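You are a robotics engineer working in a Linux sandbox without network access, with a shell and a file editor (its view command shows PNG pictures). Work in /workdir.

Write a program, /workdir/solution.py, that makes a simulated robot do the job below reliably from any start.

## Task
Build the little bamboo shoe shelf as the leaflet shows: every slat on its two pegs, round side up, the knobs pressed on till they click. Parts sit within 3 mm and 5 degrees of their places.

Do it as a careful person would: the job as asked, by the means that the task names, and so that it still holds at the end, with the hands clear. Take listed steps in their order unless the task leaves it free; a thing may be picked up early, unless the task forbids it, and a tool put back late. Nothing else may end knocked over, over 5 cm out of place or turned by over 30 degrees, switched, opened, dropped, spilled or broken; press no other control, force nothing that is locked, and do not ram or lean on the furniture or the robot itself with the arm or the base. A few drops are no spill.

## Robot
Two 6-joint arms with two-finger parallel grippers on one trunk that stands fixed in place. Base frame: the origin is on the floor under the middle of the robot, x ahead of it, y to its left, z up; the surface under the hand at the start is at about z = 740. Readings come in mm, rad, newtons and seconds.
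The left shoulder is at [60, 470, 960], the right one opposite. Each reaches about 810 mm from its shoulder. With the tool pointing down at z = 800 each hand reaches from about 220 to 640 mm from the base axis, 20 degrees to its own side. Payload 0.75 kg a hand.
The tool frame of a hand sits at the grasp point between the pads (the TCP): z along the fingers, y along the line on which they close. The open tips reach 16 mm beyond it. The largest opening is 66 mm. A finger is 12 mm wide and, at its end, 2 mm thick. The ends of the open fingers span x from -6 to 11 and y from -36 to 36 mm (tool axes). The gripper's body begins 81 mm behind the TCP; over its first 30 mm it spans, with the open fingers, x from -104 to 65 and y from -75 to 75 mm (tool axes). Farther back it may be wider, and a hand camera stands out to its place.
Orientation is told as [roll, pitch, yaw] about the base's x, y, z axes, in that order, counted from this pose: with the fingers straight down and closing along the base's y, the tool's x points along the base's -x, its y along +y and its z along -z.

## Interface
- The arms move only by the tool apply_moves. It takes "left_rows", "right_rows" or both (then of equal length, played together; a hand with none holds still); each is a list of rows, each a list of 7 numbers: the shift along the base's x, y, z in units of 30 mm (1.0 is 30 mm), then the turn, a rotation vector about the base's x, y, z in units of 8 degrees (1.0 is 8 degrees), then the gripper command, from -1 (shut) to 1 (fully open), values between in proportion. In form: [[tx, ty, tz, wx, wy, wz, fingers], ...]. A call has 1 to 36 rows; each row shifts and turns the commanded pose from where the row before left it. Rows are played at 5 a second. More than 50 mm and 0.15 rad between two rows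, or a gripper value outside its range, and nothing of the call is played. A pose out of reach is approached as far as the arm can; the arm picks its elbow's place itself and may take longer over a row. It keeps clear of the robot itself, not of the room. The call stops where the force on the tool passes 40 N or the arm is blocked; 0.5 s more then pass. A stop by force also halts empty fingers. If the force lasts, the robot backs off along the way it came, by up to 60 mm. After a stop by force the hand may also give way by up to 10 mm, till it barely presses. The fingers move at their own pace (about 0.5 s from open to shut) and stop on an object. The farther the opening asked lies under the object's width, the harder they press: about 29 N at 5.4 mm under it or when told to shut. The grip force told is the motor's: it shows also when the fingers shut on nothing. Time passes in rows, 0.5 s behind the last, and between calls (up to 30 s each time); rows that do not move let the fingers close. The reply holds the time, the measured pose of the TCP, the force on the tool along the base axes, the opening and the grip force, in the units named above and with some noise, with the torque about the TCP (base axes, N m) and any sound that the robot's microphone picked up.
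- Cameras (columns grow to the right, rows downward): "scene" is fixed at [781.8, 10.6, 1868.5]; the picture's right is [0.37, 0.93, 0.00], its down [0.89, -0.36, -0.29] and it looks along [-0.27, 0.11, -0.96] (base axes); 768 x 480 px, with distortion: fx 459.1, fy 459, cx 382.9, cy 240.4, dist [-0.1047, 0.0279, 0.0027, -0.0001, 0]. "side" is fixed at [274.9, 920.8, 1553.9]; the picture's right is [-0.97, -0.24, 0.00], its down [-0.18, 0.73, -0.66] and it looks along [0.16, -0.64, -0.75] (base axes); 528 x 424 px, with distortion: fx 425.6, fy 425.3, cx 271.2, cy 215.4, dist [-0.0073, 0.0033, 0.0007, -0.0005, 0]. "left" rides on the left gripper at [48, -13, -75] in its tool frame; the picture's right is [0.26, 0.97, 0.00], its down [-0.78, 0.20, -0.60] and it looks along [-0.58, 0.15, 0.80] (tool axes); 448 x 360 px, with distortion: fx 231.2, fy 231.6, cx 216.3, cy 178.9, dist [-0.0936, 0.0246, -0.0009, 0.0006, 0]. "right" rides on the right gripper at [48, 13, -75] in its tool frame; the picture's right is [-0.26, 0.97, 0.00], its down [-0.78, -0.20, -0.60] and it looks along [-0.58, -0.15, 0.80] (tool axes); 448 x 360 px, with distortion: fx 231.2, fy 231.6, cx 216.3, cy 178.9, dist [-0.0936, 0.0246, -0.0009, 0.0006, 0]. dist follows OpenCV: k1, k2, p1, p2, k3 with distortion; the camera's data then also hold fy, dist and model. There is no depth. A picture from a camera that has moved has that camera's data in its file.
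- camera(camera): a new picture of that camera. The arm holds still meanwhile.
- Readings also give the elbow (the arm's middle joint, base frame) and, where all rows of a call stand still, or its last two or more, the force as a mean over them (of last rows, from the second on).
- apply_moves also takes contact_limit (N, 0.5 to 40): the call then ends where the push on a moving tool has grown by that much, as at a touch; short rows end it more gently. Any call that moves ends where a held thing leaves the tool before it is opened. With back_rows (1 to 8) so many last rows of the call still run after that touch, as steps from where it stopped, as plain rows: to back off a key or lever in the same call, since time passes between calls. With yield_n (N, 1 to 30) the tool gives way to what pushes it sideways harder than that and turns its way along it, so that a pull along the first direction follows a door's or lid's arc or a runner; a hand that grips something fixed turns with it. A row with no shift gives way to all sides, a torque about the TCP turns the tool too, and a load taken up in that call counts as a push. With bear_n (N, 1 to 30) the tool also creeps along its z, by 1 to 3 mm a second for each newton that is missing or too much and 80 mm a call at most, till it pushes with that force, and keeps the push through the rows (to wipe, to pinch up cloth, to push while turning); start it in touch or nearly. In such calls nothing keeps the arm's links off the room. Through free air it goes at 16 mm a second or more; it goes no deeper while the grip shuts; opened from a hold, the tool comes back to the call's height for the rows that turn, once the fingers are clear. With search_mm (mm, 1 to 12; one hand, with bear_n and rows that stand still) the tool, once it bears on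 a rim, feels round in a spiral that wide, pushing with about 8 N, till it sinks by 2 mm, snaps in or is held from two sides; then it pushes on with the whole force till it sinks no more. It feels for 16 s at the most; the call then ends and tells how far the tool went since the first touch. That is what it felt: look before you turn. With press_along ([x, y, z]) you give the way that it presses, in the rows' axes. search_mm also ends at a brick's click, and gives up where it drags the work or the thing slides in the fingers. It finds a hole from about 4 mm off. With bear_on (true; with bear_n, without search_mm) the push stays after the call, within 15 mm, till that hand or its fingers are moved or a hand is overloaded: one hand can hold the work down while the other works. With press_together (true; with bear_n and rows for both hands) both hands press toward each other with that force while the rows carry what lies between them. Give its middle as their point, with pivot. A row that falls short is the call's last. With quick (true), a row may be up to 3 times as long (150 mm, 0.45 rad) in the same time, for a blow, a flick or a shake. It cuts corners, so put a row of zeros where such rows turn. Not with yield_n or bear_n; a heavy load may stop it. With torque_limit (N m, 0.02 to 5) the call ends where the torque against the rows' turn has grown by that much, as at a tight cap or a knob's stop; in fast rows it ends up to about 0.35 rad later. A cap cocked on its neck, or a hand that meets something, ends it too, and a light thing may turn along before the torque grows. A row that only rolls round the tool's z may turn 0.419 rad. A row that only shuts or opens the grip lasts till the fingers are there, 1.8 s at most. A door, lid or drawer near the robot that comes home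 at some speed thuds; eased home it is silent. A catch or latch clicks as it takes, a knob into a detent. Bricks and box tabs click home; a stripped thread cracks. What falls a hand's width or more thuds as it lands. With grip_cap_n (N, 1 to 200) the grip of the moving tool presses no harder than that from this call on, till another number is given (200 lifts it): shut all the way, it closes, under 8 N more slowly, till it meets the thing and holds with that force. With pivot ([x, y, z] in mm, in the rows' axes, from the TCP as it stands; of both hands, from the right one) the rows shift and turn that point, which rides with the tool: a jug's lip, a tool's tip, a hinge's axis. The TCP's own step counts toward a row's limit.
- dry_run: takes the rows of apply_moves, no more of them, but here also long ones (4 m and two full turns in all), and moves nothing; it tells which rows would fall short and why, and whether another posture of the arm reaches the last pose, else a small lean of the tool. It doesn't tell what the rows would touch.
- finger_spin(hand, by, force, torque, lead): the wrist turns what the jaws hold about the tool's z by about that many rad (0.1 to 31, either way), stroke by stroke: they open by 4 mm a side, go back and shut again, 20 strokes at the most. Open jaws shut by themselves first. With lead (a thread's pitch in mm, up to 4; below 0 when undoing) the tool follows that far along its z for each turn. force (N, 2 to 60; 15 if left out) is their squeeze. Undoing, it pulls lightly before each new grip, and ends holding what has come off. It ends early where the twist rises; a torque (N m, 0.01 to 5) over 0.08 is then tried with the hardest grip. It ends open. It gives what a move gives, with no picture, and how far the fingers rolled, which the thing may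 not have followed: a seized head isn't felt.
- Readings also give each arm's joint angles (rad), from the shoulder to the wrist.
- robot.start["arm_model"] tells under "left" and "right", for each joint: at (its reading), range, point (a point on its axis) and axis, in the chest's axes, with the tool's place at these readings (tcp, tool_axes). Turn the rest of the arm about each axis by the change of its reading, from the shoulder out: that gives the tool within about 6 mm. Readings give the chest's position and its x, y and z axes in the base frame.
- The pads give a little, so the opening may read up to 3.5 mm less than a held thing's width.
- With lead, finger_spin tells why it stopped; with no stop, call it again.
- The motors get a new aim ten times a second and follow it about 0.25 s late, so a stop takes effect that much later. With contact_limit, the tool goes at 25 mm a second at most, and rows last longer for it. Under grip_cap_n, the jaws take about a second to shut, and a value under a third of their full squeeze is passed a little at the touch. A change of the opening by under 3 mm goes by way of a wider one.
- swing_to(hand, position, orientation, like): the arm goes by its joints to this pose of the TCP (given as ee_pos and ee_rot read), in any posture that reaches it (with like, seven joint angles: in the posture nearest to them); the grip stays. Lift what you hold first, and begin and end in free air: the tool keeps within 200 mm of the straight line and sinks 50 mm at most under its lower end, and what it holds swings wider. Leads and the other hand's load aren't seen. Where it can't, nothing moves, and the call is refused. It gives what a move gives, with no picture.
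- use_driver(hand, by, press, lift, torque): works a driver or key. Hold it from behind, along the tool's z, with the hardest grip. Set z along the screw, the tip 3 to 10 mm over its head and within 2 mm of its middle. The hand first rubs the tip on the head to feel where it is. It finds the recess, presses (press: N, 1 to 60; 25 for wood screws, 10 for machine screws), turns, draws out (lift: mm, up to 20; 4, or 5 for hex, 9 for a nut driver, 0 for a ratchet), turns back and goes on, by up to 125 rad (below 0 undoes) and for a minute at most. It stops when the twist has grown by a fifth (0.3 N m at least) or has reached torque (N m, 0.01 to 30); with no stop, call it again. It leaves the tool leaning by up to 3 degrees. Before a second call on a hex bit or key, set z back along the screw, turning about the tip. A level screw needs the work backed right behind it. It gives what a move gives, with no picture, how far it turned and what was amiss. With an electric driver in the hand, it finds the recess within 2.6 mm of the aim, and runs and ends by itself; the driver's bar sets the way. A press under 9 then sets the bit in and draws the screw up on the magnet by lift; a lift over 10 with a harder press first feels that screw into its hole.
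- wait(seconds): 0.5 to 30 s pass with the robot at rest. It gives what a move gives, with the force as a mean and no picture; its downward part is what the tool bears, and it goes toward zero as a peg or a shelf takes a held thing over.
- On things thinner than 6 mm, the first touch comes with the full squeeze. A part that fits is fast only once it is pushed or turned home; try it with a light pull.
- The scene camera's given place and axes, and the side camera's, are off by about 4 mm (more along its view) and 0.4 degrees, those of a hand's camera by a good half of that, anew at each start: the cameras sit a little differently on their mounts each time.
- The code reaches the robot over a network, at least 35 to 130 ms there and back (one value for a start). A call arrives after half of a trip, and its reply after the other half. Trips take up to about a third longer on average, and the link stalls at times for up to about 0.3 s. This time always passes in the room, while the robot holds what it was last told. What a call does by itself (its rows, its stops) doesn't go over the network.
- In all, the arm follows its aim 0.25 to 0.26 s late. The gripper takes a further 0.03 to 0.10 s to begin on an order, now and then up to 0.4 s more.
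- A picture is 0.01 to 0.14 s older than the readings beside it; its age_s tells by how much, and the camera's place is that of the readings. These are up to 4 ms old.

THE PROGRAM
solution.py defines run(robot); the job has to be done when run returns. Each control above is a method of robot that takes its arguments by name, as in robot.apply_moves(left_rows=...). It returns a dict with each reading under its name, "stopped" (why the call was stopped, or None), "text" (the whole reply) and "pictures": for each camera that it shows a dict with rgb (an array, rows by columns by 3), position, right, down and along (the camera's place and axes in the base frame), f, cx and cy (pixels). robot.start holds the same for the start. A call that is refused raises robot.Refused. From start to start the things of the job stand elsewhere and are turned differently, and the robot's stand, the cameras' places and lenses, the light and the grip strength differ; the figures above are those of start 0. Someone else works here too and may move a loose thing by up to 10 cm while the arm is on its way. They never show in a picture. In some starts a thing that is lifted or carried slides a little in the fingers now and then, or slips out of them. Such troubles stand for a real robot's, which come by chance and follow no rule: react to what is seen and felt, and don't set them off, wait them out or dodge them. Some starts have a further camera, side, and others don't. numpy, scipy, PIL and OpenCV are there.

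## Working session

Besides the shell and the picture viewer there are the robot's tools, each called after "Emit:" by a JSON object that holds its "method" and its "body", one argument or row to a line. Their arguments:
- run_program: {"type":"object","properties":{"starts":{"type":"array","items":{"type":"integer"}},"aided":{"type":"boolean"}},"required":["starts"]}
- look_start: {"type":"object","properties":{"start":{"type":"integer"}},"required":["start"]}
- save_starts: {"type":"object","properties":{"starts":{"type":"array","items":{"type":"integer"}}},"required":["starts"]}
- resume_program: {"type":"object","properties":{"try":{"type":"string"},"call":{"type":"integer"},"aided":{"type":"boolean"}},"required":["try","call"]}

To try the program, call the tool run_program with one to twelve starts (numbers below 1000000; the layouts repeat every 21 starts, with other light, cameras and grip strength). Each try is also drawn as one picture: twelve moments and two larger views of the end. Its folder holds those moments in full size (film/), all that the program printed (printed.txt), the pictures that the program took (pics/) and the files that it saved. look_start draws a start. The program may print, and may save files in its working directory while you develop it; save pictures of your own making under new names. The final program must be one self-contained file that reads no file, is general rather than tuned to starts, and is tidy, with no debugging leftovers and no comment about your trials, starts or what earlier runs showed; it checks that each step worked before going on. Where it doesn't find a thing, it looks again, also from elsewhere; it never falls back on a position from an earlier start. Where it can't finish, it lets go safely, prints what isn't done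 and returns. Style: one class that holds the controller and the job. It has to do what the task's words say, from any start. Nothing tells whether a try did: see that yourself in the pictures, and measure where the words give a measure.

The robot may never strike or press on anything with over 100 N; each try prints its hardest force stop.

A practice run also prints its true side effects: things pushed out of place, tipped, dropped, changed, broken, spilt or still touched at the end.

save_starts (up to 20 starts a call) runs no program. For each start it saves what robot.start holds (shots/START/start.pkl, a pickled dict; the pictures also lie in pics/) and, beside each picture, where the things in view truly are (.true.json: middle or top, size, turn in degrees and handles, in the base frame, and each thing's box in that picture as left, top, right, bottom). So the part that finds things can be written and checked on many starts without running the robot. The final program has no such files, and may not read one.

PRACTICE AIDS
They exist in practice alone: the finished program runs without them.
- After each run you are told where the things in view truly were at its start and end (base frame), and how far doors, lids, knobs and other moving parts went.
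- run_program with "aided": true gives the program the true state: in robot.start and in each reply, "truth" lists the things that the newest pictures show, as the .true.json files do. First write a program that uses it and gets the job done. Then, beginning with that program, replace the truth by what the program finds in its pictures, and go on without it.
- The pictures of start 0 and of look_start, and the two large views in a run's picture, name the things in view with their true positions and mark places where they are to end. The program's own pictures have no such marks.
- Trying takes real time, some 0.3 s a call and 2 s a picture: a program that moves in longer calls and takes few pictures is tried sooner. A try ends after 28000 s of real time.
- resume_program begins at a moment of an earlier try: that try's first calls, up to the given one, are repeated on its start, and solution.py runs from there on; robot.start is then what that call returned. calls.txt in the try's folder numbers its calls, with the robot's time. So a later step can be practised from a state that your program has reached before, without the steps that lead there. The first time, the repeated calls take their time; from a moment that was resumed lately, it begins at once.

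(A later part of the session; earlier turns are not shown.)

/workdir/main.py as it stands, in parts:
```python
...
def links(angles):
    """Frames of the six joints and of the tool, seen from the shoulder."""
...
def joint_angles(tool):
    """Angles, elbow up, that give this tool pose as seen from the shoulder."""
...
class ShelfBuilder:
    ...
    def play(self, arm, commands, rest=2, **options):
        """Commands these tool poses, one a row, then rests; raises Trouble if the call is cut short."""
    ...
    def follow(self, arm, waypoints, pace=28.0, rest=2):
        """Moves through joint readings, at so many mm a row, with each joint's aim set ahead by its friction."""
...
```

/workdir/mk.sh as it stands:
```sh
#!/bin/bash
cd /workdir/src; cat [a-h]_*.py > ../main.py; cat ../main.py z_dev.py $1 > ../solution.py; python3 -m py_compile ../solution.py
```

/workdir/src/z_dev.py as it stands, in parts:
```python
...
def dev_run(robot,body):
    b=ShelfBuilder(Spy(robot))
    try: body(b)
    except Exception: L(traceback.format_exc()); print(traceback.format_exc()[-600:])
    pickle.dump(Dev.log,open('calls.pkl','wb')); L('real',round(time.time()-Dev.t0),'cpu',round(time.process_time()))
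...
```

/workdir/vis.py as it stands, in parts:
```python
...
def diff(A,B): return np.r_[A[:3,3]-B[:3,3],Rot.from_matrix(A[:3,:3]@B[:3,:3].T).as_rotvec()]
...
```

```bash
cd /workdir; cat src/g_job.py src/z_dev.py src/x1.py src/x2.py; cat t15.py t16.py; cat ov.py
```

```text
    # ------------------------------------------------------------ picking and placing

    def calibrate(self, arm):
        """Looks at the frame from a few postures, which shows most of the arm's errors."""
        shoulder = arm.shoulder[:2, 3]
        toward = self.pose(self.frame)[:2, 3] - shoulder
        bearing = np.arctan2(toward[Y], toward[X])
        for radius, height, swing, yaw, tilt in ((400, 1010, 0, 0, 0), (370, 990, 25, -15, -15), (470, 990, 5, 45, 0),
                                                 (480, 990, 0, -30, 20)):
            azimuth = bearing + arm.side * swing * DEG
            spot = shoulder + radius * np.array([np.cos(azimuth), np.sin(azimuth)])
            tool = flat(*spot, azimuth + arm.side * yaw * DEG, height) @ turn(Y, np.pi - tilt * DEG)
            self.travel(arm, self.angles_for(arm, tool))
            self.look(arm.name)
        self.park(arm)

    def sight(self, arm, part):
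        """Looks at a part with the hand's camera; if it isn't there, it counts as lost."""
        spread = doubt(8, up=0.2, roll=0.002, yaw=0.12) if not part.seat else doubt(2, roll=0.02)
        if not self.confirmed(self.look(arm.name, [(part, spread)]), part):
            raise Trouble(f"a {part.kind} isn't where it was")

    def pick(self, move):
        arm, part, table = move.arm, move.part, self.grasps[move.part.kind]

        def tool(back):
            return self.pose(part) @ move.spin @ table.approach[move.grasp] @ shift(z=-back)

        self.park(self.arms[arm.side > 0])
        arm.asked, near = table.opening[move.grasp], {"slat": 16, "rail": 26, "post": 30, "knob": 28}[part.kind]
        self.travel(arm, self.angles_for(arm, tool(BACK_OFF)))
        self.sight(arm, part)
        self.straight_to(arm, tool(near + 4))
        self.sight(arm, part)
        self.settle_at(arm, tool(near), [PAD], 1.2, 2)
        self.straight_to(arm, tool(0))
        self.settle_at(arm, tool(0), [PAD], 0.7, 3)
        lift = self.lift_height(part.kind, part.seat)
        self.set_opening(arm, 0)
        if not WIDTH[part.kind] - 6 < arm.opening < table.opening[move.grasp] - 3:
            self.let_go(arm, table.opening[move.grasp])
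            raise Trouble(f"the fingers missed a {part.kind}")
        self.take_load(arm, part, rough=table.skew[move.grasp] or table.lean[move.grasp])
        self.straight_to(arm, shift(z=lift) @ self.tool(arm), 6)
        self.check_load(arm)

    def take_load(self, arm, part, rough):
        """Notes a part as held, squared up between the pads."""
        pose = inv(self.tool(arm)) @ self.pose(part)
        if part.kind in ("post", "knob"):
            twist = np.cross(pose[:3, Z], unit(pose[:3, Z] * [1, 0, 1]))
        else:
            across = pose[:3, Y if part.kind == "slat" else X]
            twist = np.cross(across, [0, np.sign(across[Y]), 0])
            twist *= np.arcsin(norm(twist)) / max(norm(twist), 1e-9)
        pose = nudge(shift(*PAD), [0, 0, 0, *twist]) @ shift(*-PAD) @ pose
        pose[Y, 3] = 0
        seat = part.seat
        if seat:
            seat.part = None
            self.loosen(seat.base, doubt(0.7, up=0.05, roll=0.0005, yaw=0.004))
        part.arm, part.seat, arm.load = arm, None, part
        self.set_pose(part, pose, doubt())
        self.loosen(part, doubt(2, roll=0.08) if rough else doubt(0.8, 0.5, roll=0.015, pitch=0.025))

    def check_load(self, arm):
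        """Makes sure that the load is still held, and finds how it sits in the fingers."""
        part = arm.load
        if arm.opening > WIDTH[part.kind] - 8:
            self.loosen(part, doubt(0.3, 0.15, roll=0.003, pitch=0.006))
            view = self.look(arm.name, [(part, doubt(6, 1.5, roll=0.08, pitch=0.2))])
            if self.confirmed(view, part):
                return view
        raise Trouble(f"a {part.kind} has slipped")

    def let_go(self, arm, opening):
        self.set_opening(arm, opening)
        self.straight_to(arm, self.tool(arm) @ shift(z=-BACK_OFF))

    def put(self, arm, plan):
        part, seat = arm.load, plan.place.seat
        marks = {"slat": [(-RAIL_X, 0, 0), (RAIL_X, 0, 0)], "rail": [(0, -HOLE_Y, 0), (0, HOLE_Y, 0)]}.get(part.kind, [(0, 0, 0)])

        def tool(height):
            goal = self.seat_pose(seat) if seat else plan.place.pose
            return shift(z=height) @ goal @ plan.spin @ inv(self.own_pose(part))

        def settle(height, tolerance, tries=5):
            return self.settle_at(arm, tool(height), apply(self.own_pose(part), marks), tolerance, tries)

        self.travel(arm, self.angles_for(arm, tool(self.lift_height(part.kind, seat) + 5)))
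        self.check_load(arm)
        if seat:
            depth = self.seat_depth(part.kind)
            self.straight_to(arm, tool(depth + 10))
            self.check_load(arm)
            for height in (5, 3, 3, 3):
                settle(depth + height, 0.45)
                self.check_load(arm)
                if settle(depth + height, 0, 0) < 0.7:
                    break
            for height in np.linspace(depth - 4, 0, 2 + int(depth // 18))[:-1]:
                self.straight_to(arm, tool(height), 4)
            self.straight_to(arm, tool(0), 4)
            if part.kind == "knob":
                self.press(arm, tool)
            self.loosen(seat.base, doubt(0.7, up=0.05, roll=0.0005, yaw=0.004))
            self.cov[arm.wander, arm.wander] += np.diag(np.square(doubt(1.5, roll=0.005)))
            self.check_load(arm)
            self.report(arm, seat, plan)
        else:
            self.straight_to(arm, tool(8))
            self.straight_to(arm, tool(0.3), 4)
            settle(0.3, 1.2, 2)
        pose = self.pose(part)
        self.set_opening(arm, WIDTH[part.kind] + 11)
        part.arm = arm.load = None
        if seat:
            self.put_in_seat(part, seat)
        else:
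            self.set_pose(part, flat(*pose[:2, 3], heading(pose)), ON_TABLE * [0.4, 0.4, 1, 1, 1, 0.6])
        self.straight_to(arm, self.tool(arm) @ shift(z=-BACK_OFF))
        self.sight(arm, part)

    def report(self, arm, seat, plan):
        pass

    def press(self, arm, tool):
        pass

    # ------------------------------------------------------------ the job

    def next_move(self, seats):
        """The next part to take for one of these seats; slats go to any free seat, the rest in order."""
        kind = seats[0].kind
        free = [seat for seat in seats if not seat.part]
        goals = [self.place_at(seat) for seat in (free if kind in ("slat", "knob") else free[:1])]
        later = seats[[bool(seat.part) for seat in seats].index(False):] if kind == "post" else []
        parts = [part for part in self.parts if part.kind == kind and not part.lost
                 and (not part.seat or any(part.seat is seat for seat in self.holder_seats + later))]
        parts.sort(key=lambda part: norm(self.pose(part)[:2, 3] - self.pose(self.frame)[:2, 3]))
        direct = min((self.plan_move(part, goals, False) for part in parts), key=lambda move: move.cost, default=None)
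        if direct and direct.cost < 9:
            return direct
        for part in parts:
            move = self.plan_move(part, goals, True)
            if np.isfinite(move.cost):
                return move
        raise Trouble(f"no {kind} can be brought to its place")

    def carry(self, move):
        self.pick(move)
        plan = self.plan_put(move.arm, move.onward)
        if not np.isfinite(plan.cost):
            raise Trouble(f"the {move.part.kind} sits badly in the fingers")
        self.put(move.arm, plan)

    def complete(self, seats):
        while not all(seat.part for seat in seats):
            self.carry(self.next_move(seats))

    def build(self):
        self.survey()
        for arm in self.arms:
            self.calibrate(arm)
        self.steps[1].sort(key=lambda seat: (seat.place[Y, 3], -seat.place[X, 3]))
        for seats in self.steps:
            self.complete(seats)
        for arm in self.arms:
            self.park(arm)


# ======== development only
import pickle, time, traceback, os, sys, functools
np.set_printoptions(suppress=True, linewidth=200, precision=2)
class Dev:
    n=0; calls=0; f=None; t0=time.time(); log=[]
def L(*a):
    if Dev.f is None: Dev.f=open('dev.txt','w')
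    print(*a,file=Dev.f,flush=True)
def nm(b): return f"{b.kind}{b.number//6}"
def overlay(view,sc=2):
    im=cv2.resize(np.ascontiguousarray(view.picture['rgb'][:,:,::-1]),None,fx=sc,fy=sc,interpolation=cv2.INTER_CUBIC)
    if hasattr(view,'edges'):
        for u,g in zip(view.edges.pixel,view.good):
            cv2.circle(im,tuple(int(round(((x+.5)*sc-.5)*8)) for x in u),6,(0,255,0) if g else (0,0,255),-1,cv2.LINE_AA,3)
    return im[::-1,::-1] if view.camera.arm else im
import io
class Pk(pickle.Pickler):
    def persistent_id(s,o): return s.ids.get(id(o))
def dumps(b):
    f=io.BytesIO(); p=Pk(f); p.ids={id(v):k for k,v in b.models.items()}; p.dump({k:v for k,v in vars(b).items() if k not in('robot','models','grasps')}); return f.getvalue()
def loads(data,robot=None):
    b=ShelfBuilder.__new__(ShelfBuilder); Dev.models=getattr(Dev,'models',None) or models(); b.models=Dev.models; b.grasps={k:grasp_table(k) for k in WIDTH}; b.robot=robot
    u=pickle.Unpickler(io.BytesIO(data)); u.persistent_load=lambda k:b.models[k]; vars(b).update(u.load()); return b
def wrap(name):
    def deco(f):
        old=getattr(ShelfBuilder,name)
        setattr(ShelfBuilder,name,lambda self,*a,**k:f(old,self,*a,**k))
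    return deco
@wrap('look')
def _(old,self,name,watched=()):
    before=dumps(self); t=time.time(); cam=self.cameras[name]; v=old(self,name,watched); Dev.n+=1
    bodies=self.visible_bodies(v); v2=Record(**vars(v))
    if bodies:
        m=self.mean; self.fit(v2,bodies,m); self.mean=m
    os.makedirs('ov',exist_ok=True); cv2.imwrite(f'ov/{Dev.n:03d}.jpg',overlay(v2),[1,85])
    S=v.support
    if not getattr(Dev,'off',0): os.makedirs('st',exist_ok=True); pickle.dump((before,v.picture,name,[(w.number,s) for w,s in watched]),open(f'st/{Dev.n:03d}.pkl','wb'))
    L(f'  look#{Dev.n} c{Dev.calls} {name} agree {self.agreement([b for b in bodies if not b.arm],S):.2f} n{len(S)}',' '.join(f'{nm(b)}:{S[b.number].share:.2f}/{S[b.number].worst:.2f}/{S[b.number].points}' for b in bodies if b.number in S and (S[b.number].share<.55 or any(b is w for w,_ in watched))),f'{time.time()-t:.1f}s')
    return v
class Spy:
    def __init__(s,r): s.r=r; s.start=r.start; s.Refused=r.Refused
    def __getattr__(s,k):
        def f(**kw):
            rep=getattr(s.r,k)(**kw); Dev.calls+=1
            Dev.log.append((k,kw,{a:b for a,b in rep.items() if a not in('pictures',)}))
            extra={a:b for a,b in rep.items() if not a.startswith(('left_','right_','chest')) and 'joints allow' not in a and a not in('text','time_s','pictures','truth') and b}
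            if extra and k!='dry_run': L('  !!',Dev.calls,extra)
            if k=='camera' and kw['camera']=='scene' and not os.path.exists('scene.pkl'): pickle.dump((s.start,rep),open('scene.pkl','wb'))
            return rep
        return f
def dev_run(robot,body):
    b=ShelfBuilder(Spy(robot))
    try: body(b)
    except Exception: L(traceback.format_exc()); print(traceback.format_exc()[-600:])
    pickle.dump(Dev.log,open('calls.pkl','wb')); L('real',round(time.time()-Dev.t0),'cpu',round(time.process_time()))
def f1(v,k=1): return '['+' '.join(f'{x:.{k}f}' for x in np.ravel(v))+']'
def g6(v): return f1(v[:3])+f1(np.array(v[3:])/DEG)
def lastF(arm):
    r=[x[2] for x in Dev.log if x[0]=='apply_moves'][-1]; return f1(r.get(arm.name+'_mean force',r[arm.name+'_ft_force']),0)
@wrap('straight_to')
def _(old,self,arm,tool,*a):
    e0=gap(tool,self.tool(arm)); r=old(self,arm,tool,*a); L(f'    to c{Dev.calls} {g6(e0)} left {g6(gap(tool,self.tool(arm)))} F{lastF(arm)}'); return r
@wrap('travel')
def _(old,self,arm,goal):
    c=Dev.calls; r=old(self,arm,goal); L(f'   travel {arm.name} c{c}-{Dev.calls} q{f1(goal,2)} left {g6(gap(self.true_links(arm,goal)[-1],self.true_links(arm,arm.angles)[-1]))} fr{f1(arm.friction*1000,0)}'); return r
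@wrap('set_opening')
def _(old,self,arm,o):
    r=old(self,arm,o); L(f'   opening {o:.0f} c{Dev.calls} -> {arm.opening} {r[arm.name+"_finger_force"]}'); return r
@wrap('pick')
def _(old,self,m):
    pickle.dump(dumps(self),open(f'b{Dev.calls:04d}.pkl','wb')) if not getattr(Dev,'off',0) else 0
    t=self.grasps[m.part.kind]; G=t.held[m.grasp]; L(f'PICK c{Dev.calls} {nm(m.part)} at {f1(self.pose(m.part)[:3,3],0)} {m.arm.name} cost {m.cost:.1f} tcp {f1(G[:3,3],0)} tilt {np.arccos(-G[2,2])*np.sign(-G[2,0])/DEG:.0f} skew {t.skew[m.grasp]/DEG:.0f} lean {t.lean[m.grasp]/DEG:.0f} t{time.time()-Dev.t0:.0f}'); return old(self,m)
@wrap('put')
def _(old,self,arm,p):
    s=p.place.seat; L(f'PUT c{Dev.calls} {nm(arm.load)} {s.name[0]+f1(s.name[1:],0) if s else "table"+f1([*p.place.pose[:2,3],heading(p.place.pose)/DEG],0)} cost {p.cost:.1f}'); return old(self,arm,p)
@wrap('check_load')
def _(old,self,arm):
    part=arm.load; a=self.own_pose(part)@shift(); c=inv(a)@shift(*PAD)
    try: return old(self,arm)
    finally:
        if part.arm: L(f'   load moved {g6(gap(self.own_pose(part)@c,shift(*PAD)))} open {arm.opening}')
@wrap('report')
def _(old,self,arm,seat,plan): L(f'   SEAT off {g6(gap(self.pose(arm.load),self.seat_pose(seat)@plan.spin))}')
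@wrap('sight')
def _(old,self,arm,part):
    a=self.pose(part)
    try: return old(self,arm,part)
    finally: L(f'   sight moved {g6(gap(self.pose(part),a))}'+(f' seat {g6(gap(self.pose(part),self.pose(part.seat.base)@part.seat.place))}' if part.seat else ''))
def body(b):
    b.survey()
    L('lost',[nm(p) for p in b.parts if p.lost],len(b.leaflets),b.table_front)
    for arm in b.arms:
        b.calibrate(arm); L(b.mean[arm.offset]*1000,b.mean[arm.flex]*1000,b.mean[arm.base],b.mean[b.cameras[arm.name].slot])
        if arm.side>0:
            for g in (0.45,0.38,0.3,0.24,0.18,0.12):
                q=np.array([-.5,0.9,STRAIGHT_ELBOW+g,0,1.3,0]); st=gap(arm.shoulder@links(q)[-1],arm.command)
                L(g,b.robot.dry_run(left_rows=[[*(st[:3]/30).tolist(),*(st[3:]/8/DEG).tolist(),1]])['text'][:200])
        b.park(arm)
    L([(nm(p),b.pose(p)[:2,3].round(1).tolist(),round(heading(b.pose(p))/DEG,1)) for p in b.parts if not p.lost])
    pickle.dump(({k:v for k,v in vars(b).items() if k!='robot'}),open('state.pkl','wb'))
def run(robot): dev_run(robot,body)
def body(b): b.build()
def run(robot): dev_run(robot,body)
exec(open('main.py').read())
import pickle,sys
def series(run,h):
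    st=pickle.load(open(f'runs/{run}/scene.pkl','rb'))[0]; log=pickle.load(open(f'runs/{run}/calls.pkl','rb'))
    S=shift(60,470 if h=='left' else -470,960); cmd=ShelfBuilder.read_tool(st,h); out=[]
    for i,(k,kw,rep) in enumerate(log):
        if k=='apply_moves' and h+'_rows' in kw:
            cs=[]
            for r in kw[h+'_rows']: cmd=nudge(cmd,np.r_[np.array(r[:3])*30,np.array(r[3:6])*8*DEG]); cs.append(joint_angles(inv(S)@cmd))
            out.append((i+1,np.array(cs),joint_angles(inv(S)@ShelfBuilder.read_tool(rep,h)),rep))
    return out
if __name__=='__main__':
  np.set_printoptions(suppress=True,linewidth=200,precision=1,sign=' ',formatter={'float':lambda x:f'{x:6.1f}'})
  o=series('008_start3','left')
  for a,b in zip(o,o[1:]):
    if 26<b[0]<35 or 40<b[0]<62: print(b[0],len(b[1]),'dc',1000*(b[1][-1]-a[1][-1]),'dq',1000*(b[2]-a[2]),'lead',1000*(b[1][-1]-b[2]))
exec(open('t15.py').read().split("if __name__")[0])
np.set_printoptions(suppress=True,linewidth=200,precision=2)
o=series('008_start3','left'); R=[]
for a,b in zip(o,o[1:]):
    if 41<b[0]<66:
        rep=b[3]; fr=links(b[2]); tcp=fr[-1][:3,3]; F=np.array(rep['left_ft_force']); Tq=np.array(rep['left_torque'])
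        tau=np.array([ax@(np.cross(tcp-f[:3,3],F)/1000+Tq) for f,ax in zip(fr,joint_axes(fr))])
        q=np.array(rep['left_joint angles'])[[0,1,3,4,5,6]]*[-1,1,1,-1,1,-1]
        R.append(np.r_[1000*(b[1][-1]-b[2]),tau,1000*(b[2]-a[2]),1000*(q-b[2])])
R=np.array(R)
for j in range(6):
    p=np.polyfit(R[:,j],R[:,6+j],1); print(j,'slope',p[0]*1000,'resid Nm',np.std(R[:,6+j]-np.polyval(p,R[:,j])).round(3),'corr',np.corrcoef(R[:,j],R[:,6+j])[0,1].round(2),'q-ik',R[:,18+j].std().round(2))
for j in(2,4,5): print(np.c_[R[:,12+j],R[:,j],R[:,6+j]].T)
print(o[20][3]['text'])
import sys,cv2,numpy as np
run,cols,sc=sys.argv[1],int(sys.argv[2]),float(sys.argv[3]); ims=[]
for n in sys.argv[4:]:
    r=run
    if ':' in n: r,n=n.split(':')
    im=cv2.imread(f'runs/{r}/ov/{int(n):03d}.jpg'); im=cv2.resize(im,(int(896*sc),int(720*sc)),interpolation=cv2.INTER_AREA); cv2.putText(im,n,(4,16),0,.6,(0,255,255),2); ims.append(im)
while len(ims)%cols: ims.append(ims[0]*0)
cv2.imwrite('v/a.png',np.vstack([np.hstack(ims[i:i+cols]) for i in range(0,len(ims),cols)]))
```

```bash
cd /workdir; python3 t15.py | cut -c1-200; sed -n 1,75p runs/008_start3/dev.txt | cut -c1-170
```

```text
27 7 dc [  36.1  107.1  -33.4   39.3  -78.1   64.0] dq [  36.2  108.2  -28.3   34.5  -86.9   62.6] lead [   4.0   39.2  -30.9    8.2    0.7    2.0]
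29 4 dc [ -12.6    9.5   -3.4  -59.3   -4.1  -66.3] dq [  -8.2   12.9   -7.8  -56.1   -4.0  -62.6] lead [  -0.4   35.8  -26.5    5.0    0.6   -1.6]
30 4 dc [   7.8  -44.4   21.5   49.2   13.0   52.9] dq [   1.6   -9.9   10.9   49.5    7.2   45.4] lead [   5.8    1.3  -16.0    4.7    6.5    5.9]
31 5 dc [  -0.0   90.9  -21.3  -34.0  -61.4  -29.0] dq [   2.2   56.8   -9.6  -27.6  -60.5  -22.8] lead [   3.6   35.4  -27.7   -1.6    5.6   -0.3]
32 4 dc [  -8.1  -41.9   17.0   16.0   14.7   21.2] dq [  -1.7   -4.2    5.8   13.8   13.7   15.3] lead [  -2.9   -2.4  -16.4    0.5    6.6    5.5]
33 4 dc [  -0.5   -0.7  -15.2  -17.3   -9.1  -16.4] dq [  -0.2   -3.3   -3.2  -19.2   -5.1   -1.0] lead [  -3.2    0.3  -28.4    2.4    2.5   -9.9]
34 4 dc [   0.0   40.0   13.2   21.1    0.0   -5.2] dq [   0.1    6.2    0.5   14.1   -2.2   -4.1] lead [  -3.2   34.1  -15.8    9.4    4.8  -11.0]
42 4 dc [   0.0    9.3   15.7   -0.0  -13.4   21.3] dq [   1.7   10.5    6.6   -2.5  -18.5   16.5] lead [   0.9   29.6  -37.2    5.1   23.3   -2.3]
43 4 dc [  -7.5    0.0  -15.3    2.8    9.7  -15.9] dq [  -0.2    4.1   -9.6    0.4    9.0   -9.3] lead [  -6.4   25.5  -42.9    7.5   24.0   -8.8]
44 4 dc [  -1.3  -39.6   13.4    2.4   -7.0   13.8] dq [  -4.0   -0.2   -0.7    4.0    0.3    6.7] lead [  -3.7  -13.9  -28.8    5.9   16.6   -1.6]
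45 4 dc [   9.2   -3.5    5.6  -11.2   -3.8  -13.2] dq [   3.3   -1.6    4.6   -5.5   -3.8   -6.8] lead [   2.2  -15.8  -27.8    0.1   16.7   -8.0]
46 4 dc [  -6.9   -1.9    1.1   13.4    0.0   14.0] dq [  -0.3   -1.9    4.4    6.8   -1.6    1.4] lead [  -4.4  -15.8  -31.1    6.7   18.3    4.6]
48 4 dc [   0.0   39.4   -0.0  -13.5   -5.1    2.4] dq [   0.7   -0.1   10.6   -5.1   -7.1    7.5] lead [  -5.1   23.7  -41.7   -1.6   20.3   -0.5]
49 4 dc [  -0.7    4.7  -25.5   11.3   11.2  -15.7] dq [  -0.8   -0.3  -21.8    6.9    6.0  -12.4] lead [  -4.9   28.7  -45.4    2.7   25.5   -3.8]
50 4 dc [   0.0    4.9   15.3  -14.9    0.0   18.1] dq [  -1.2    1.3    8.0  -15.1   -1.2    8.9] lead [  -3.6   32.3  -38.2    3.0   26.7    5.4]
51 4 dc [   7.8    3.5   -8.3   19.5    1.0    0.0] dq [   2.3    9.3   -5.1   15.1    3.3    6.3] lead [   1.9   26.5  -41.3    7.3   24.3   -1.0]
52 4 dc [  -6.9  -45.0   10.5  -14.9   -7.6  -17.6] dq [   0.3   -1.1    0.3  -13.1    1.1   -6.4] lead [  -5.3  -17.4  -31.1    5.5   15.7  -12.2]
54 4 dc [  -1.6   -3.6    1.0   16.5   -1.3    0.0] dq [  -2.0   -4.9    7.6   15.0   -6.6   -7.1] lead [  -4.9  -16.1  -37.7    7.0   20.9   -5.1]
55 4 dc [  -0.0   -0.0  -10.8  -15.5    9.8   16.6] dq [  -0.6   -1.9   -7.6  -10.3    9.3    8.9] lead [  -4.3  -14.2  -40.9    1.8   21.4    2.7]
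56 4 dc [   7.0   43.0   10.4   14.0  -10.3  -13.1] dq [   2.1    0.6    7.3    6.1  -14.8   -3.0] lead [   0.6   28.3  -37.8    9.7   26.0   -7.4]
57 4 dc [  -7.4    1.3   -8.0  -11.3   12.1   -0.0] dq [  -2.6    0.9    0.1   -4.1    5.2   -3.1] lead [  -4.3   28.6  -45.9    2.5   32.9   -4.2]
58 4 dc [   6.4    0.0   -2.7   12.0    3.2   13.5] dq [   1.5    0.9   -6.1    4.5   15.2    7.1] lead [   0.7   27.8  -42.5    9.9   20.8    2.1]
60 4 dc [   0.0    0.5    0.0  -12.5  -14.3  -12.6] dq [  -0.3   -0.2    1.8   -0.7  -15.1   -8.3] lead [   1.0   28.5  -44.3   -1.9   21.6   -2.3]
61 4 dc [  -0.0    0.0   -0.0   -0.0    7.7   14.8] dq [   0.6    3.5   -5.9   -5.9   12.2   11.7] lead [   0.4   25.0  -38.4    4.0   17.2    0.9]
   travel left c0-2 q[1.35 -0.30 1.75 0.00 1.69 0.00] left [0.3 0.5 -7.9][-0.0 1.2 0.6] fr[3 21 9 16 6 17]
   travel right c2-3 q[-1.35 -0.30 1.75 0.00 1.69 0.00] left [-1.1 -2.6 -3.2][-0.2 0.6 -0.7] fr[3 21 9 16 6 17]
  look#1 c4 scene agree 1.00 n0  1.7s
   travel left c4-5 q[-0.83 0.15 1.55 -0.00 1.44 0.00] left [1.2 -0.8 5.2][-1.1 0.2 -1.1] fr[3 21 9 16 6 17]
  look#2 c6 left agree 0.98 n19  2.3s
   travel left c6-7 q[-0.43 0.26 1.49 0.05 1.68 0.23] left [2.4 -2.6 -0.2][0.3 -0.8 1.2] fr[3 21 9 16 6 17]
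  look#3 c8 left agree 0.95 n14  1.7s
   travel left c8-9 q[-0.75 0.43 1.21 -0.01 1.54 -0.78] left [1.2 5.1 2.7][1.1 0.2 -1.2] fr[3 21 9 16 6 17]
  look#4 c10 left agree 0.98 n11  2.0s
   travel left c10-11 q[-0.75 0.26 1.50 -0.23 1.13 0.68] left [-0.7 -0.4 2.0][-0.3 -1.3 1.6] fr[3 21 9 16 6 17]
  look#5 c12 left agree 0.97 n14  1.8s
   travel left c12-14 q[1.35 -0.30 1.75 0.00 1.69 0.00] left [9.2 -2.6 -7.3][-1.9 -1.2 -2.1] fr[3 21 9 16 6 17]
   travel right c14-15 q[0.90 0.15 1.55 0.00 1.44 -0.00] left [-1.7 -1.2 7.2][0.5 0.6 1.4] fr[3 21 9 16 6 17]
  look#6 c16 right agree 0.99 n14  2.5s
   travel right c16-17 q[0.49 0.24 1.53 -0.11 1.68 -0.28] left [-0.2 5.7 -1.4][-0.2 -1.1 -1.5] fr[3 21 9 16 6 17]
  look#7 c18 right agree 0.99 n14  1.9s
   travel right c18-19 q[0.81 0.41 1.24 -0.05 1.53 0.73] left [3.4 -6.6 5.3][-0.6 -0.4 1.3] fr[3 21 9 16 6 17]
  look#8 c20 right agree 0.99 n11  1.9s
   travel right c20-21 q[0.82 0.25 1.53 0.17 1.13 -0.74] left [-0.2 2.8 -3.5][-0.4 -0.5 -1.6] fr[3 21 9 16 6 17]
  look#9 c22 right agree 0.97 n14  2.5s
   travel right c22-24 q[-1.35 -0.30 1.75 0.00 1.69 0.00] left [8.1 1.4 -7.6][1.8 -1.7 2.5] fr[3 21 9 16 6 17]
PICK c24 slat40 at [344 235 740] left cost 0.0 tcp [-26 0 18] tilt 0 skew 0 lean 0 t95
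   travel left c24-25 q[-0.75 0.31 2.06 -0.01 0.81 -0.81] left [15.1 2.4 1.6][0.4 -0.2 -0.1] fr[3 21 9 16 6 17]
  look#10 c26 left agree 0.93 n10 slat40:0.99/0.99/194 2.1s
   sight moved [-0.0 -0.1 0.0][0.0 -0.0 -0.0]
    to c27 [16.7 0.0 -31.0][0.1 -0.4 -0.3] left [-3.0 -4.5 0.9][-0.6 0.7 2.8] F[-6 4 4]
  look#11 c28 left agree 0.98 n10 slat40:0.99/0.99/190 1.5s
   sight moved [0.0 0.0 0.0][-0.0 0.0 0.0]
    to c29 [-3.3 -4.4 -2.8][-0.6 0.7 2.7] left [1.9 4.0 0.2][0.8 -0.6 -3.0] F[-5 6 4]
    to c30 [1.9 4.0 0.2][0.8 -0.6 -3.0] left [0.7 -3.9 -1.3][-0.8 0.2 1.8] F[5 -5 -7]
    to c31 [0.6 -3.9 -17.3][-0.8 0.2 1.8] left [-1.7 1.4 1.2][0.4 0.2 -0.9] F[-5 4 5]
    to c32 [-1.7 1.4 1.2][0.4 0.2 -0.9] left [0.9 -2.3 0.7][-0.5 -0.2 0.7] F[7 -6 -7]
    to c33 [0.9 -2.3 0.7][-0.5 -0.2 0.7] left [0.2 1.5 -1.1][0.4 -0.1 -0.3] F[1 -0 -7]
    to c34 [0.2 1.5 -1.1][0.4 -0.1 -0.3] left [-0.2 -0.4 1.2][-0.1 0.0 0.2] F[-1 -1 4]
   opening 0 c35 -> 21.7 32.9
    to c36 [0.0 0.0 35.0][0.0 0.0 0.0] left [-1.6 0.1 -0.3][0.1 0.2 -0.4] F[0 1 -8]
  look#12 c37 left agree 0.98 n10 slat40:0.88/0.62/182 1.5s
   load moved [-0.2 0.3 -0.4][0.0 0.2 0.5] open 21.7
PUT c37 slat40 frame[0 50 36] cost 0.0
   travel left c37-38 q[-0.81 0.82 1.05 -0.01 1.30 -0.81] left [2.7 -2.8 7.0][-0.6 -0.5 1.0] fr[3 18 6 5 2 6]
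  look#13 c39 left agree 0.91 n7 slat40:0.91/0.81/184 1.9s
   load moved [0.1 0.0 -0.2][0.1 0.1 -0.0] open 21.7
    to c40 [3.1 -2.8 -9.1][-0.6 -0.6 1.0] left [0.0 -0.2 -1.4][0.1 0.0 -0.6] F[-10 10 2]
  look#14 c41 left agree 0.89 n6 slat40:0.92/0.81/182 1.6s
   load moved [0.1 0.0 -0.1][-0.1 0.1 -0.0] open 21.7
    to c42 [0.1 -0.4 -6.0][-0.1 0.0 -0.6] left [-0.0 -0.4 1.1][0.2 -0.1 0.2] F[-0 -0 4]
    to c43 [-0.0 -0.4 1.1][0.2 -0.1 0.2] left [-0.4 -0.0 0.7][-0.0 -0.2 -0.3] F[-11 12 1]
    to c44 [-0.4 -0.0 0.7][-0.0 -0.2 -0.3] left [0.6 1.1 0.4][-0.1 -0.0 0.4] F[3 -2 -4]
    to c45 [0.6 1.1 0.4][-0.1 -0.0 0.4] left [0.2 0.3 0.8][0.1 -0.2 -0.3] F[10 -11 -4]
    to c46 [0.2 0.3 0.8][0.1 -0.2 -0.3] left [-0.1 -1.0 0.9][-0.2 0.0 -0.1] F[11 -12 -4]
  look#15 c47 left agree 0.87 n5 slat40:0.95/0.94/186 1.6s
   load moved [0.2 -0.0 -0.2][-0.0 0.0 -0.0] open 21.7
    to c48 [-0.0 -1.0 -1.2][-0.3 0.0 -0.1] left [1.7 -1.9 1.6][-0.1 -0.2 0.2] F[8 -8 8]
    to c49 [1.7 -1.9 1.6][-0.1 -0.2 0.2] left [-2.7 1.6 -4.7][0.3 0.7 -0.3] F[-11 12 1]
    to c50 [-2.7 1.6 -4.7][0.3 0.7 -0.3] left [1.5 2.2 -1.8][0.5 -0.2 -0.1] F[1 0 3]
    to c51 [1.5 2.2 -1.8][0.5 -0.2 -0.1] left [-1.1 -1.0 1.8][-0.3 0.1 0.5] F[-11 11 2]
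    to c52 [-1.1 -1.0 1.8][-0.3 0.1 0.5] left [0.7 0.5 1.4][0.1 -0.5 -0.2] F[12 -13 -5]
  look#16 c53 left agree 0.85 n5 slat40:0.94/0.94/181 3.0s
   load moved [0.1 -0.0 -0.0][0.0 0.1 -0.0] open 21.7
    to c54 [0.7 -0.1 1.7][0.1 -0.4 -0.2] left [-0.6 -1.0 0.9][-0.2 0.2 -0.2] F[5 -4 -6]
    to c55 [-0.6 -1.0 0.9][-0.2 0.2 -0.2] left [0.5 1.1 -2.3][0.2 -0.2 0.1] F[-0 1 -6]
    to c56 [0.5 1.1 -2.3][0.2 -0.2 0.1] left [-1.6 -0.0 0.0][0.2 0.4 -0.1] F[2 -3 3]
    to c57 [-1.6 -0.0 0.0][0.2 0.4 -0.1] left [0.8 0.6 0.6][0.1 -0.1 -0.2] F[-6 7 1]
    to c58 [0.8 0.6 0.6][0.1 -0.1 -0.2] left [0.5 -1.5 -0.7][-0.5 -0.3 0.2] F[-12 12 1]
  look#17 c59 left agree 0.87 n5 slat40:0.93/0.92/183 1.9s
   load moved [0.1 -0.0 -0.1][0.0 0.0 -0.0] open 21.7
    to c60 [0.9 -1.8 -0.2][-0.5 -0.3 0.2] left [-0.8 0.4 -0.2][0.2 0.2 -0.3] F[1 -1 3]
    to c61 [-0.8 0.4 -0.2][0.2 0.2 -0.3] left [0.6 0.1 0.1][-0.0 -0.4 0.3] F[-11 11 1]
    to c62 [0.6 0.1 0.1][-0.0 -0.4 0.3] left [-1.4 -0.0 0.4][-0.3 0.5 0.2] F[13 -14 -4]
    to c63 [-1.4 -0.0 0.4][-0.3 0.5 0.2] left [0.7 1.6 0.4][0.4 -0.2 -0.6] F[11 -12 -5]
    to c64 [0.7 1.6 0.4][0.4 -0.2 -0.6] left [-1.7 -1.1 0.0][-0.3 0.4 0.3] F[12 -13 -5]
  look#18 c65 left agree 0.83 n5 slat40:0.95/0.94/185 2.9s
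   load moved [-0.0 -0.0 -0.1][0.0 0.1 -0.0] open 21.7
    to c66 [-1.2 -1.3 -6.9][-0.3 0.4 0.3] left [1.0 0.5 -4.9][0.4 -0.2 0.2] F[-2 4 4]
    to c67 [1.0 0.5 -11.2][0.4 -0.2 0.2] left [-1.0 0.3 -1.9][0.2 0.4 -0.1] F[-2 3 8]
```

```bash
cd /workdir; cat > src/x3.py <<'EOF'
def body(b):
    arm=b.arms[0]; out=[]
    q0=np.array([-0.75,0.45,1.15,0,1.5,-0.8])
    b.follow(arm,[q0]); c=joint_angles(inv(arm.shoulder)@arm.command)
    def go(tag,path,rest=1):
        r=b.play(arm,arm.shoulder@links(np.array(path))[-1],rest); out.append((tag,np.array(path[-1]),arm.angles.copy(),r['time_s'],r['left_ft_force'],r['left_torque']))
    for i in range(8): go('zero',[c],0)
    for j,(n,d) in enumerate([(8,.0015),(14,.004),(10,.002),(8,.002),(8,.002),(8,.003)]):
        for s,m in ((1,n),(-1,n+2),(1,n)):
            for i in range(m):
                c=c+s*d*np.eye(6)[j]; go(f'j{j}',[c],0)
    for rows in (1,1,1,1,8,8,8,8):
        s=-s; c2=c+s*.04*np.eye(6)[1]; go(f'big{rows}',list(np.linspace(c,c2,rows+1)[1:]),1); c=c2
    pickle.dump(out,open('id.pkl','wb'))
def run(robot): dev_run(robot,body)
EOF
./mk.sh x3.py
```

```text
(no output)
```

Emit:
{"method": "run_program", "body": {
  "starts": [3]
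}}

```text
start 3: the program ran to its end; ended at 169 s after 197 calls; force stops 0; side effects: none; picture: runs/009_start3/film.png
truly, at the start (base frame, mm): shelf frame middle [458.0, 24.0, 763.0], turned -90.0 degrees; bamboo slat middle [343.0, 229.0, 744.0], turned -85.0 degrees; bamboo slat middle [329.0, -175.0, 744.0], turned -88.0 degrees; bamboo slat middle [359.0, 280.0, 744.0], turned -86.0 degrees; bamboo slat middle [376.0, -231.0, 744.0], turned -85.0 degrees; bamboo slat middle [357.0, 347.0, 744.0], turned -92.0 degrees; bamboo slat middle [381.0, -399.0, 744.0], turned 96.0 degrees; bamboo slat middle [362.0, 407.0, 744.0], turned -91.0 degrees; bamboo slat middle [324.0, -313.0, 744.0], turned -94.0 degrees; bamboo slat middle [372.0, 495.0, 744.0], turned -99.0 degrees; bamboo slat middle [585.0, -451.0, 744.0], turned 11.0 degrees; top rail middle [281.0, 29.0, 755.0], turned -95.0 degrees; top rail middle [583.0, 35.0, 755.0], turned -90.0 degrees; bamboo post middle [528.0, 424.0, 829.0], turned -99.0 degrees; bamboo post middle [518.0, 368.0, 829.0], turned -99.0 degrees; bamboo post middle [509.0, 313.0, 829.0], turned -99.0 degrees
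truly, at the end (base frame, mm): shelf frame middle [458.0, 24.0, 763.0], turned -90.0 degrees; bamboo slat middle [343.0, 229.0, 744.0], turned -85.0 degrees; bamboo slat middle [329.0, -175.0, 744.0], turned -88.0 degrees; bamboo slat middle [359.0, 280.0, 744.0], turned -86.0 degrees; bamboo slat middle [376.0, -231.0, 744.0], turned -85.0 degrees; bamboo slat middle [357.0, 347.0, 744.0], turned -92.0 degrees; bamboo slat middle [381.0, -399.0, 744.0], turned 96.0 degrees; bamboo slat middle [362.0, 407.0, 744.0], turned -91.0 degrees; bamboo slat middle [324.0, -313.0, 744.0], turned -94.0 degrees; bamboo slat middle [372.0, 495.0, 744.0], turned -99.0 degrees; bamboo slat middle [585.0, -451.0, 744.0], turned 11.0 degrees; top rail middle [281.0, 29.0, 755.0], turned -95.0 degrees; top rail middle [583.0, 35.0, 755.0], turned -90.0 degrees; bamboo post middle [528.0, 424.0, 829.0], turned -99.0 degrees; bamboo post middle [518.0, 368.0, 829.0], turned -99.0 degrees; bamboo post middle [509.0, 313.0, 829.0], turned -99.0 degrees
```

```bash
cd /workdir; cat > t17.py <<'EOF'
import pickle,numpy as np,sys
np.set_printoptions(suppress=True,linewidth=220,formatter={'float':lambda x:f'{x:5.1f}'})
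o=pickle.load(open(f'runs/{sys.argv[1]}/id.pkl','rb'))
tags=[x[0] for x in o]; C=np.array([x[1] for x in o])*1000; Q=np.array([x[2] for x in o])*1000
print('zero',np.diff(Q[:8],axis=0))
for j in range(6):
    I=np.array([i for i,t in enumerate(tags) if t==f'j{j}'])
    print(j,'dc',C[I,j]-C[I-1,j]); print('  dq',Q[I,j]-Q[I-1,j]); print('  ld',C[I,j]-Q[I,j]); print('  others sd',(Q[I]-Q[I-1]).std(0))
for i,t in enumerate(tags):
    if t.startswith('big'): print(t,C[i,1]-C[i-1,1],Q[i]-Q[i-1],C[i]-Q[i])
EOF
python3 t17.py 009_start3
```

```text
zero [[  0.2  -0.3   0.1  -0.0   0.2   0.1]
 [  0.2  -0.3   0.1  -0.0   0.2   0.1]
 [  0.2  -0.3  -0.2  -0.0   0.5   0.1]
 [  0.2  -0.3   0.1  -0.0   0.2   0.1]
 [  0.3  -1.6   3.0   1.4  -2.8   0.3]
 [  0.2  -0.3   0.1  -0.0   0.2   0.2]
 [  0.0  -0.0  -0.3   0.0   0.3  -0.0]]
0 dc [  1.5   1.5   1.5   1.5   1.5   1.5   1.5   1.5  -1.5  -1.5  -1.5  -1.5  -1.5  -1.5  -1.5  -1.5  -1.5  -1.5   1.5   1.5   1.5   1.5   1.5   1.5   1.5   1.5]
  dq [  0.6   1.1   3.2   0.0   2.9   3.9   0.2   0.9   0.0   0.2   0.0   0.0  -1.3  -0.1  -2.5  -2.0  -0.7  -2.3  -0.3   0.0  -0.2   1.0   0.6   6.3   0.6   0.6]
  ld [  4.8   5.2   3.4   4.9   3.5   1.1   2.5   3.1   1.6  -0.1  -1.6  -3.1  -3.3  -4.7  -3.7  -3.1  -3.9  -3.1  -1.3   0.2   1.8   2.3   3.2  -1.6  -0.7   0.2]
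  others sd [  1.9   1.0   1.6   0.7   1.0   0.8]
1 dc [  4.0   4.0   4.0   4.0   4.0   4.0   4.0   4.0   4.0   4.0   4.0   4.0   4.0   4.0  -4.0  -4.0  -4.0  -4.0  -4.0  -4.0  -4.0  -4.0  -4.0  -4.0  -4.0  -4.0  -4.0  -4.0  -4.0  -4.0   4.0   4.0   4.0   4.0   4.0   4.0
   4.0   4.0   4.0   4.0   4.0   4.0   4.0   4.0]
  dq [ -0.9  -0.5   0.0   0.6  -0.3  -0.4   1.1  -0.3   1.1   4.0   3.9   1.5   9.8   0.6   0.6   1.4  -1.9   0.3   0.5   0.6   0.6  -0.9  -0.3  -1.1  -0.0  -4.5  -5.0   0.2  -8.9  -1.1  -0.9   1.1  -1.0  -0.6   1.2  -0.6
   0.6   0.2  -1.0  -0.0  -0.2   3.3   3.2   0.4]
  ld [-11.4  -7.0  -3.0   0.4   4.7   9.1  12.0  16.2  19.1  19.1  19.2  21.7  16.0  19.4  14.7   9.3   7.3   3.0  -1.5  -6.1 -10.6 -13.8 -17.5 -20.4 -24.3 -23.8 -22.8 -27.0 -22.2 -25.1 -20.2 -17.3 -12.3  -7.7  -4.9  -0.3
   3.1   6.9  11.9  15.9  20.1  20.9  21.6  25.2]
  others sd [  0.5   2.6   2.2   0.8   3.1   0.6]
2 dc [  2.0   2.0   2.0   2.0   2.0   2.0   2.0   2.0   2.0   2.0  -2.0  -2.0  -2.0  -2.0  -2.0  -2.0  -2.0  -2.0  -2.0  -2.0  -2.0  -2.0   2.0   2.0   2.0   2.0   2.0   2.0   2.0   2.0   2.0   2.0]
  dq [ -1.9   0.3  -0.1  -1.0   1.7   3.6   0.1   9.7   3.2   1.4   0.7   1.6  -3.7  -1.2  -4.3  -7.4  -0.9  -2.5   2.5  -0.4  -6.6  -1.4  -2.6  -0.5   0.3   3.3  -0.0   0.8   6.6   1.0   7.3  -0.8]
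  ld [-12.0 -10.2  -8.1  -5.1  -4.8  -6.4  -4.5 -12.3 -13.5 -12.9 -15.6 -19.3 -17.6 -18.4 -16.1 -10.8 -11.9 -11.4 -16.0 -17.5 -12.9 -13.6  -9.0  -6.5  -4.8  -6.1  -4.0  -2.9  -7.5  -6.5 -11.8  -9.0]
  others sd [  0.3   1.4   3.5   0.5   3.0   0.6]
3 dc [  2.0   2.0   2.0   2.0   2.0   2.0   2.0   2.0  -2.0  -2.0  -2.0  -2.0  -2.0  -2.0  -2.0  -2.0  -2.0  -2.0   2.0   2.0   2.0   2.0   2.0   2.0   2.0   2.0]
  dq [ -0.0  -1.4   0.0   9.9  -1.4   1.4  -1.4   5.7  -0.0  -2.1   0.0  -2.1   0.0   0.0  -5.0   0.0  -5.0  -0.0   0.0   0.0   0.0   5.0  -0.0   0.0  -0.0   5.0]
  ld [  5.6   9.0  11.0   3.1   6.5   7.1  10.5   6.8   4.8   4.9   2.9   3.0   1.0  -1.0   2.0  -0.0   3.0   1.0   3.0   5.0   7.0   4.0   6.0   8.0  10.0   7.0]
  others sd [  0.6   0.5   1.1   3.1   1.3   0.6]
4 dc [  2.0   2.0   2.0   2.0   2.0   2.0   2.0   2.0  -2.0  -2.0  -2.0  -2.0  -2.0  -2.0  -2.0  -2.0  -2.0  -2.0   2.0   2.0   2.0   2.0   2.0   2.0   2.0   2.0]
  dq [  0.2   0.0   1.4   1.4   2.1   2.9   0.9  -1.5   0.4  -0.1   4.5  -0.4   0.0  -8.9   0.2   0.8  -8.7  -0.3   0.0  -0.8   1.6  -1.9   4.3  -0.0  -0.6  -0.2]
  ld [  6.5   8.5   9.1   9.7   9.6   8.8   9.8  13.3  10.9   9.1   2.6   1.0  -1.0   5.9   3.7   0.9   7.6   5.9   7.9  10.7  11.1  15.0  12.7  14.7  17.3  19.5]
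  others sd [  0.4   0.6   1.7   1.8   2.9   0.5]
5 dc [  3.0   3.0   3.0   3.0   3.0   3.0   3.0   3.0  -3.0  -3.0  -3.0  -3.0  -3.0  -3.0  -3.0  -3.0  -3.0  -3.0   3.0   3.0   3.0   3.0   3.0   3.0   3.0   3.0]
  dq [  0.5   4.5  -0.0   3.5  -0.0  -0.1   0.7   7.3  -0.5   0.0   2.8  -0.0  -2.3  -0.0  -5.8  -3.8  -1.8  -5.0   0.0   0.0   0.0   5.1   0.0   6.0   1.0   9.1]
  ld [  1.4  -0.1   2.9   2.4   5.4   8.6  10.8   6.5   4.0   1.0  -4.8  -7.8  -8.6 -11.6  -8.8  -7.9  -9.1  -7.1  -4.1  -1.1   1.9  -0.2   2.8  -0.2   1.8  -4.3]
  others sd [  0.4   0.4   2.3   1.3   3.2   3.4]
big1 -40.0 [ -0.2  -7.9  -0.8   1.3   3.1  -2.3] [ -3.2 -23.6 -15.7   5.5   9.4  -2.0]
big1 40.0 [  0.3  -0.7  -0.2  -1.4  -0.5   2.4] [ -3.5  17.1 -15.4   6.9   9.9  -4.4]
big1 -40.0 [ -0.2   2.3 -12.4   2.1  10.8  -0.3] [ -3.3 -25.2  -3.0   4.8  -0.9  -4.1]
big1 40.0 [  0.5  -1.3   8.5   0.0  -7.2   0.4] [ -3.8  16.2 -11.5   4.8   6.3  -4.5]
big8 -40.0 [  0.2  -1.1  -1.2  -3.5   3.1   0.5] [ -3.9 -22.7 -10.4   8.3   3.2  -5.0]
big8 40.0 [ -0.3   0.3   2.8   3.5  -6.7  -1.6] [ -3.6  17.0 -13.2   4.8  10.0  -3.4]
big8 -40.0 [ -0.2  -1.3   0.4   0.1   5.1   0.8] [ -3.4 -21.8 -13.6   4.7   4.9  -4.2]
big8 40.0 [ -0.1   0.3  -2.9  -0.8  -1.0   0.0] [ -3.3  17.9 -10.7   5.5   5.8  -4.2]
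```

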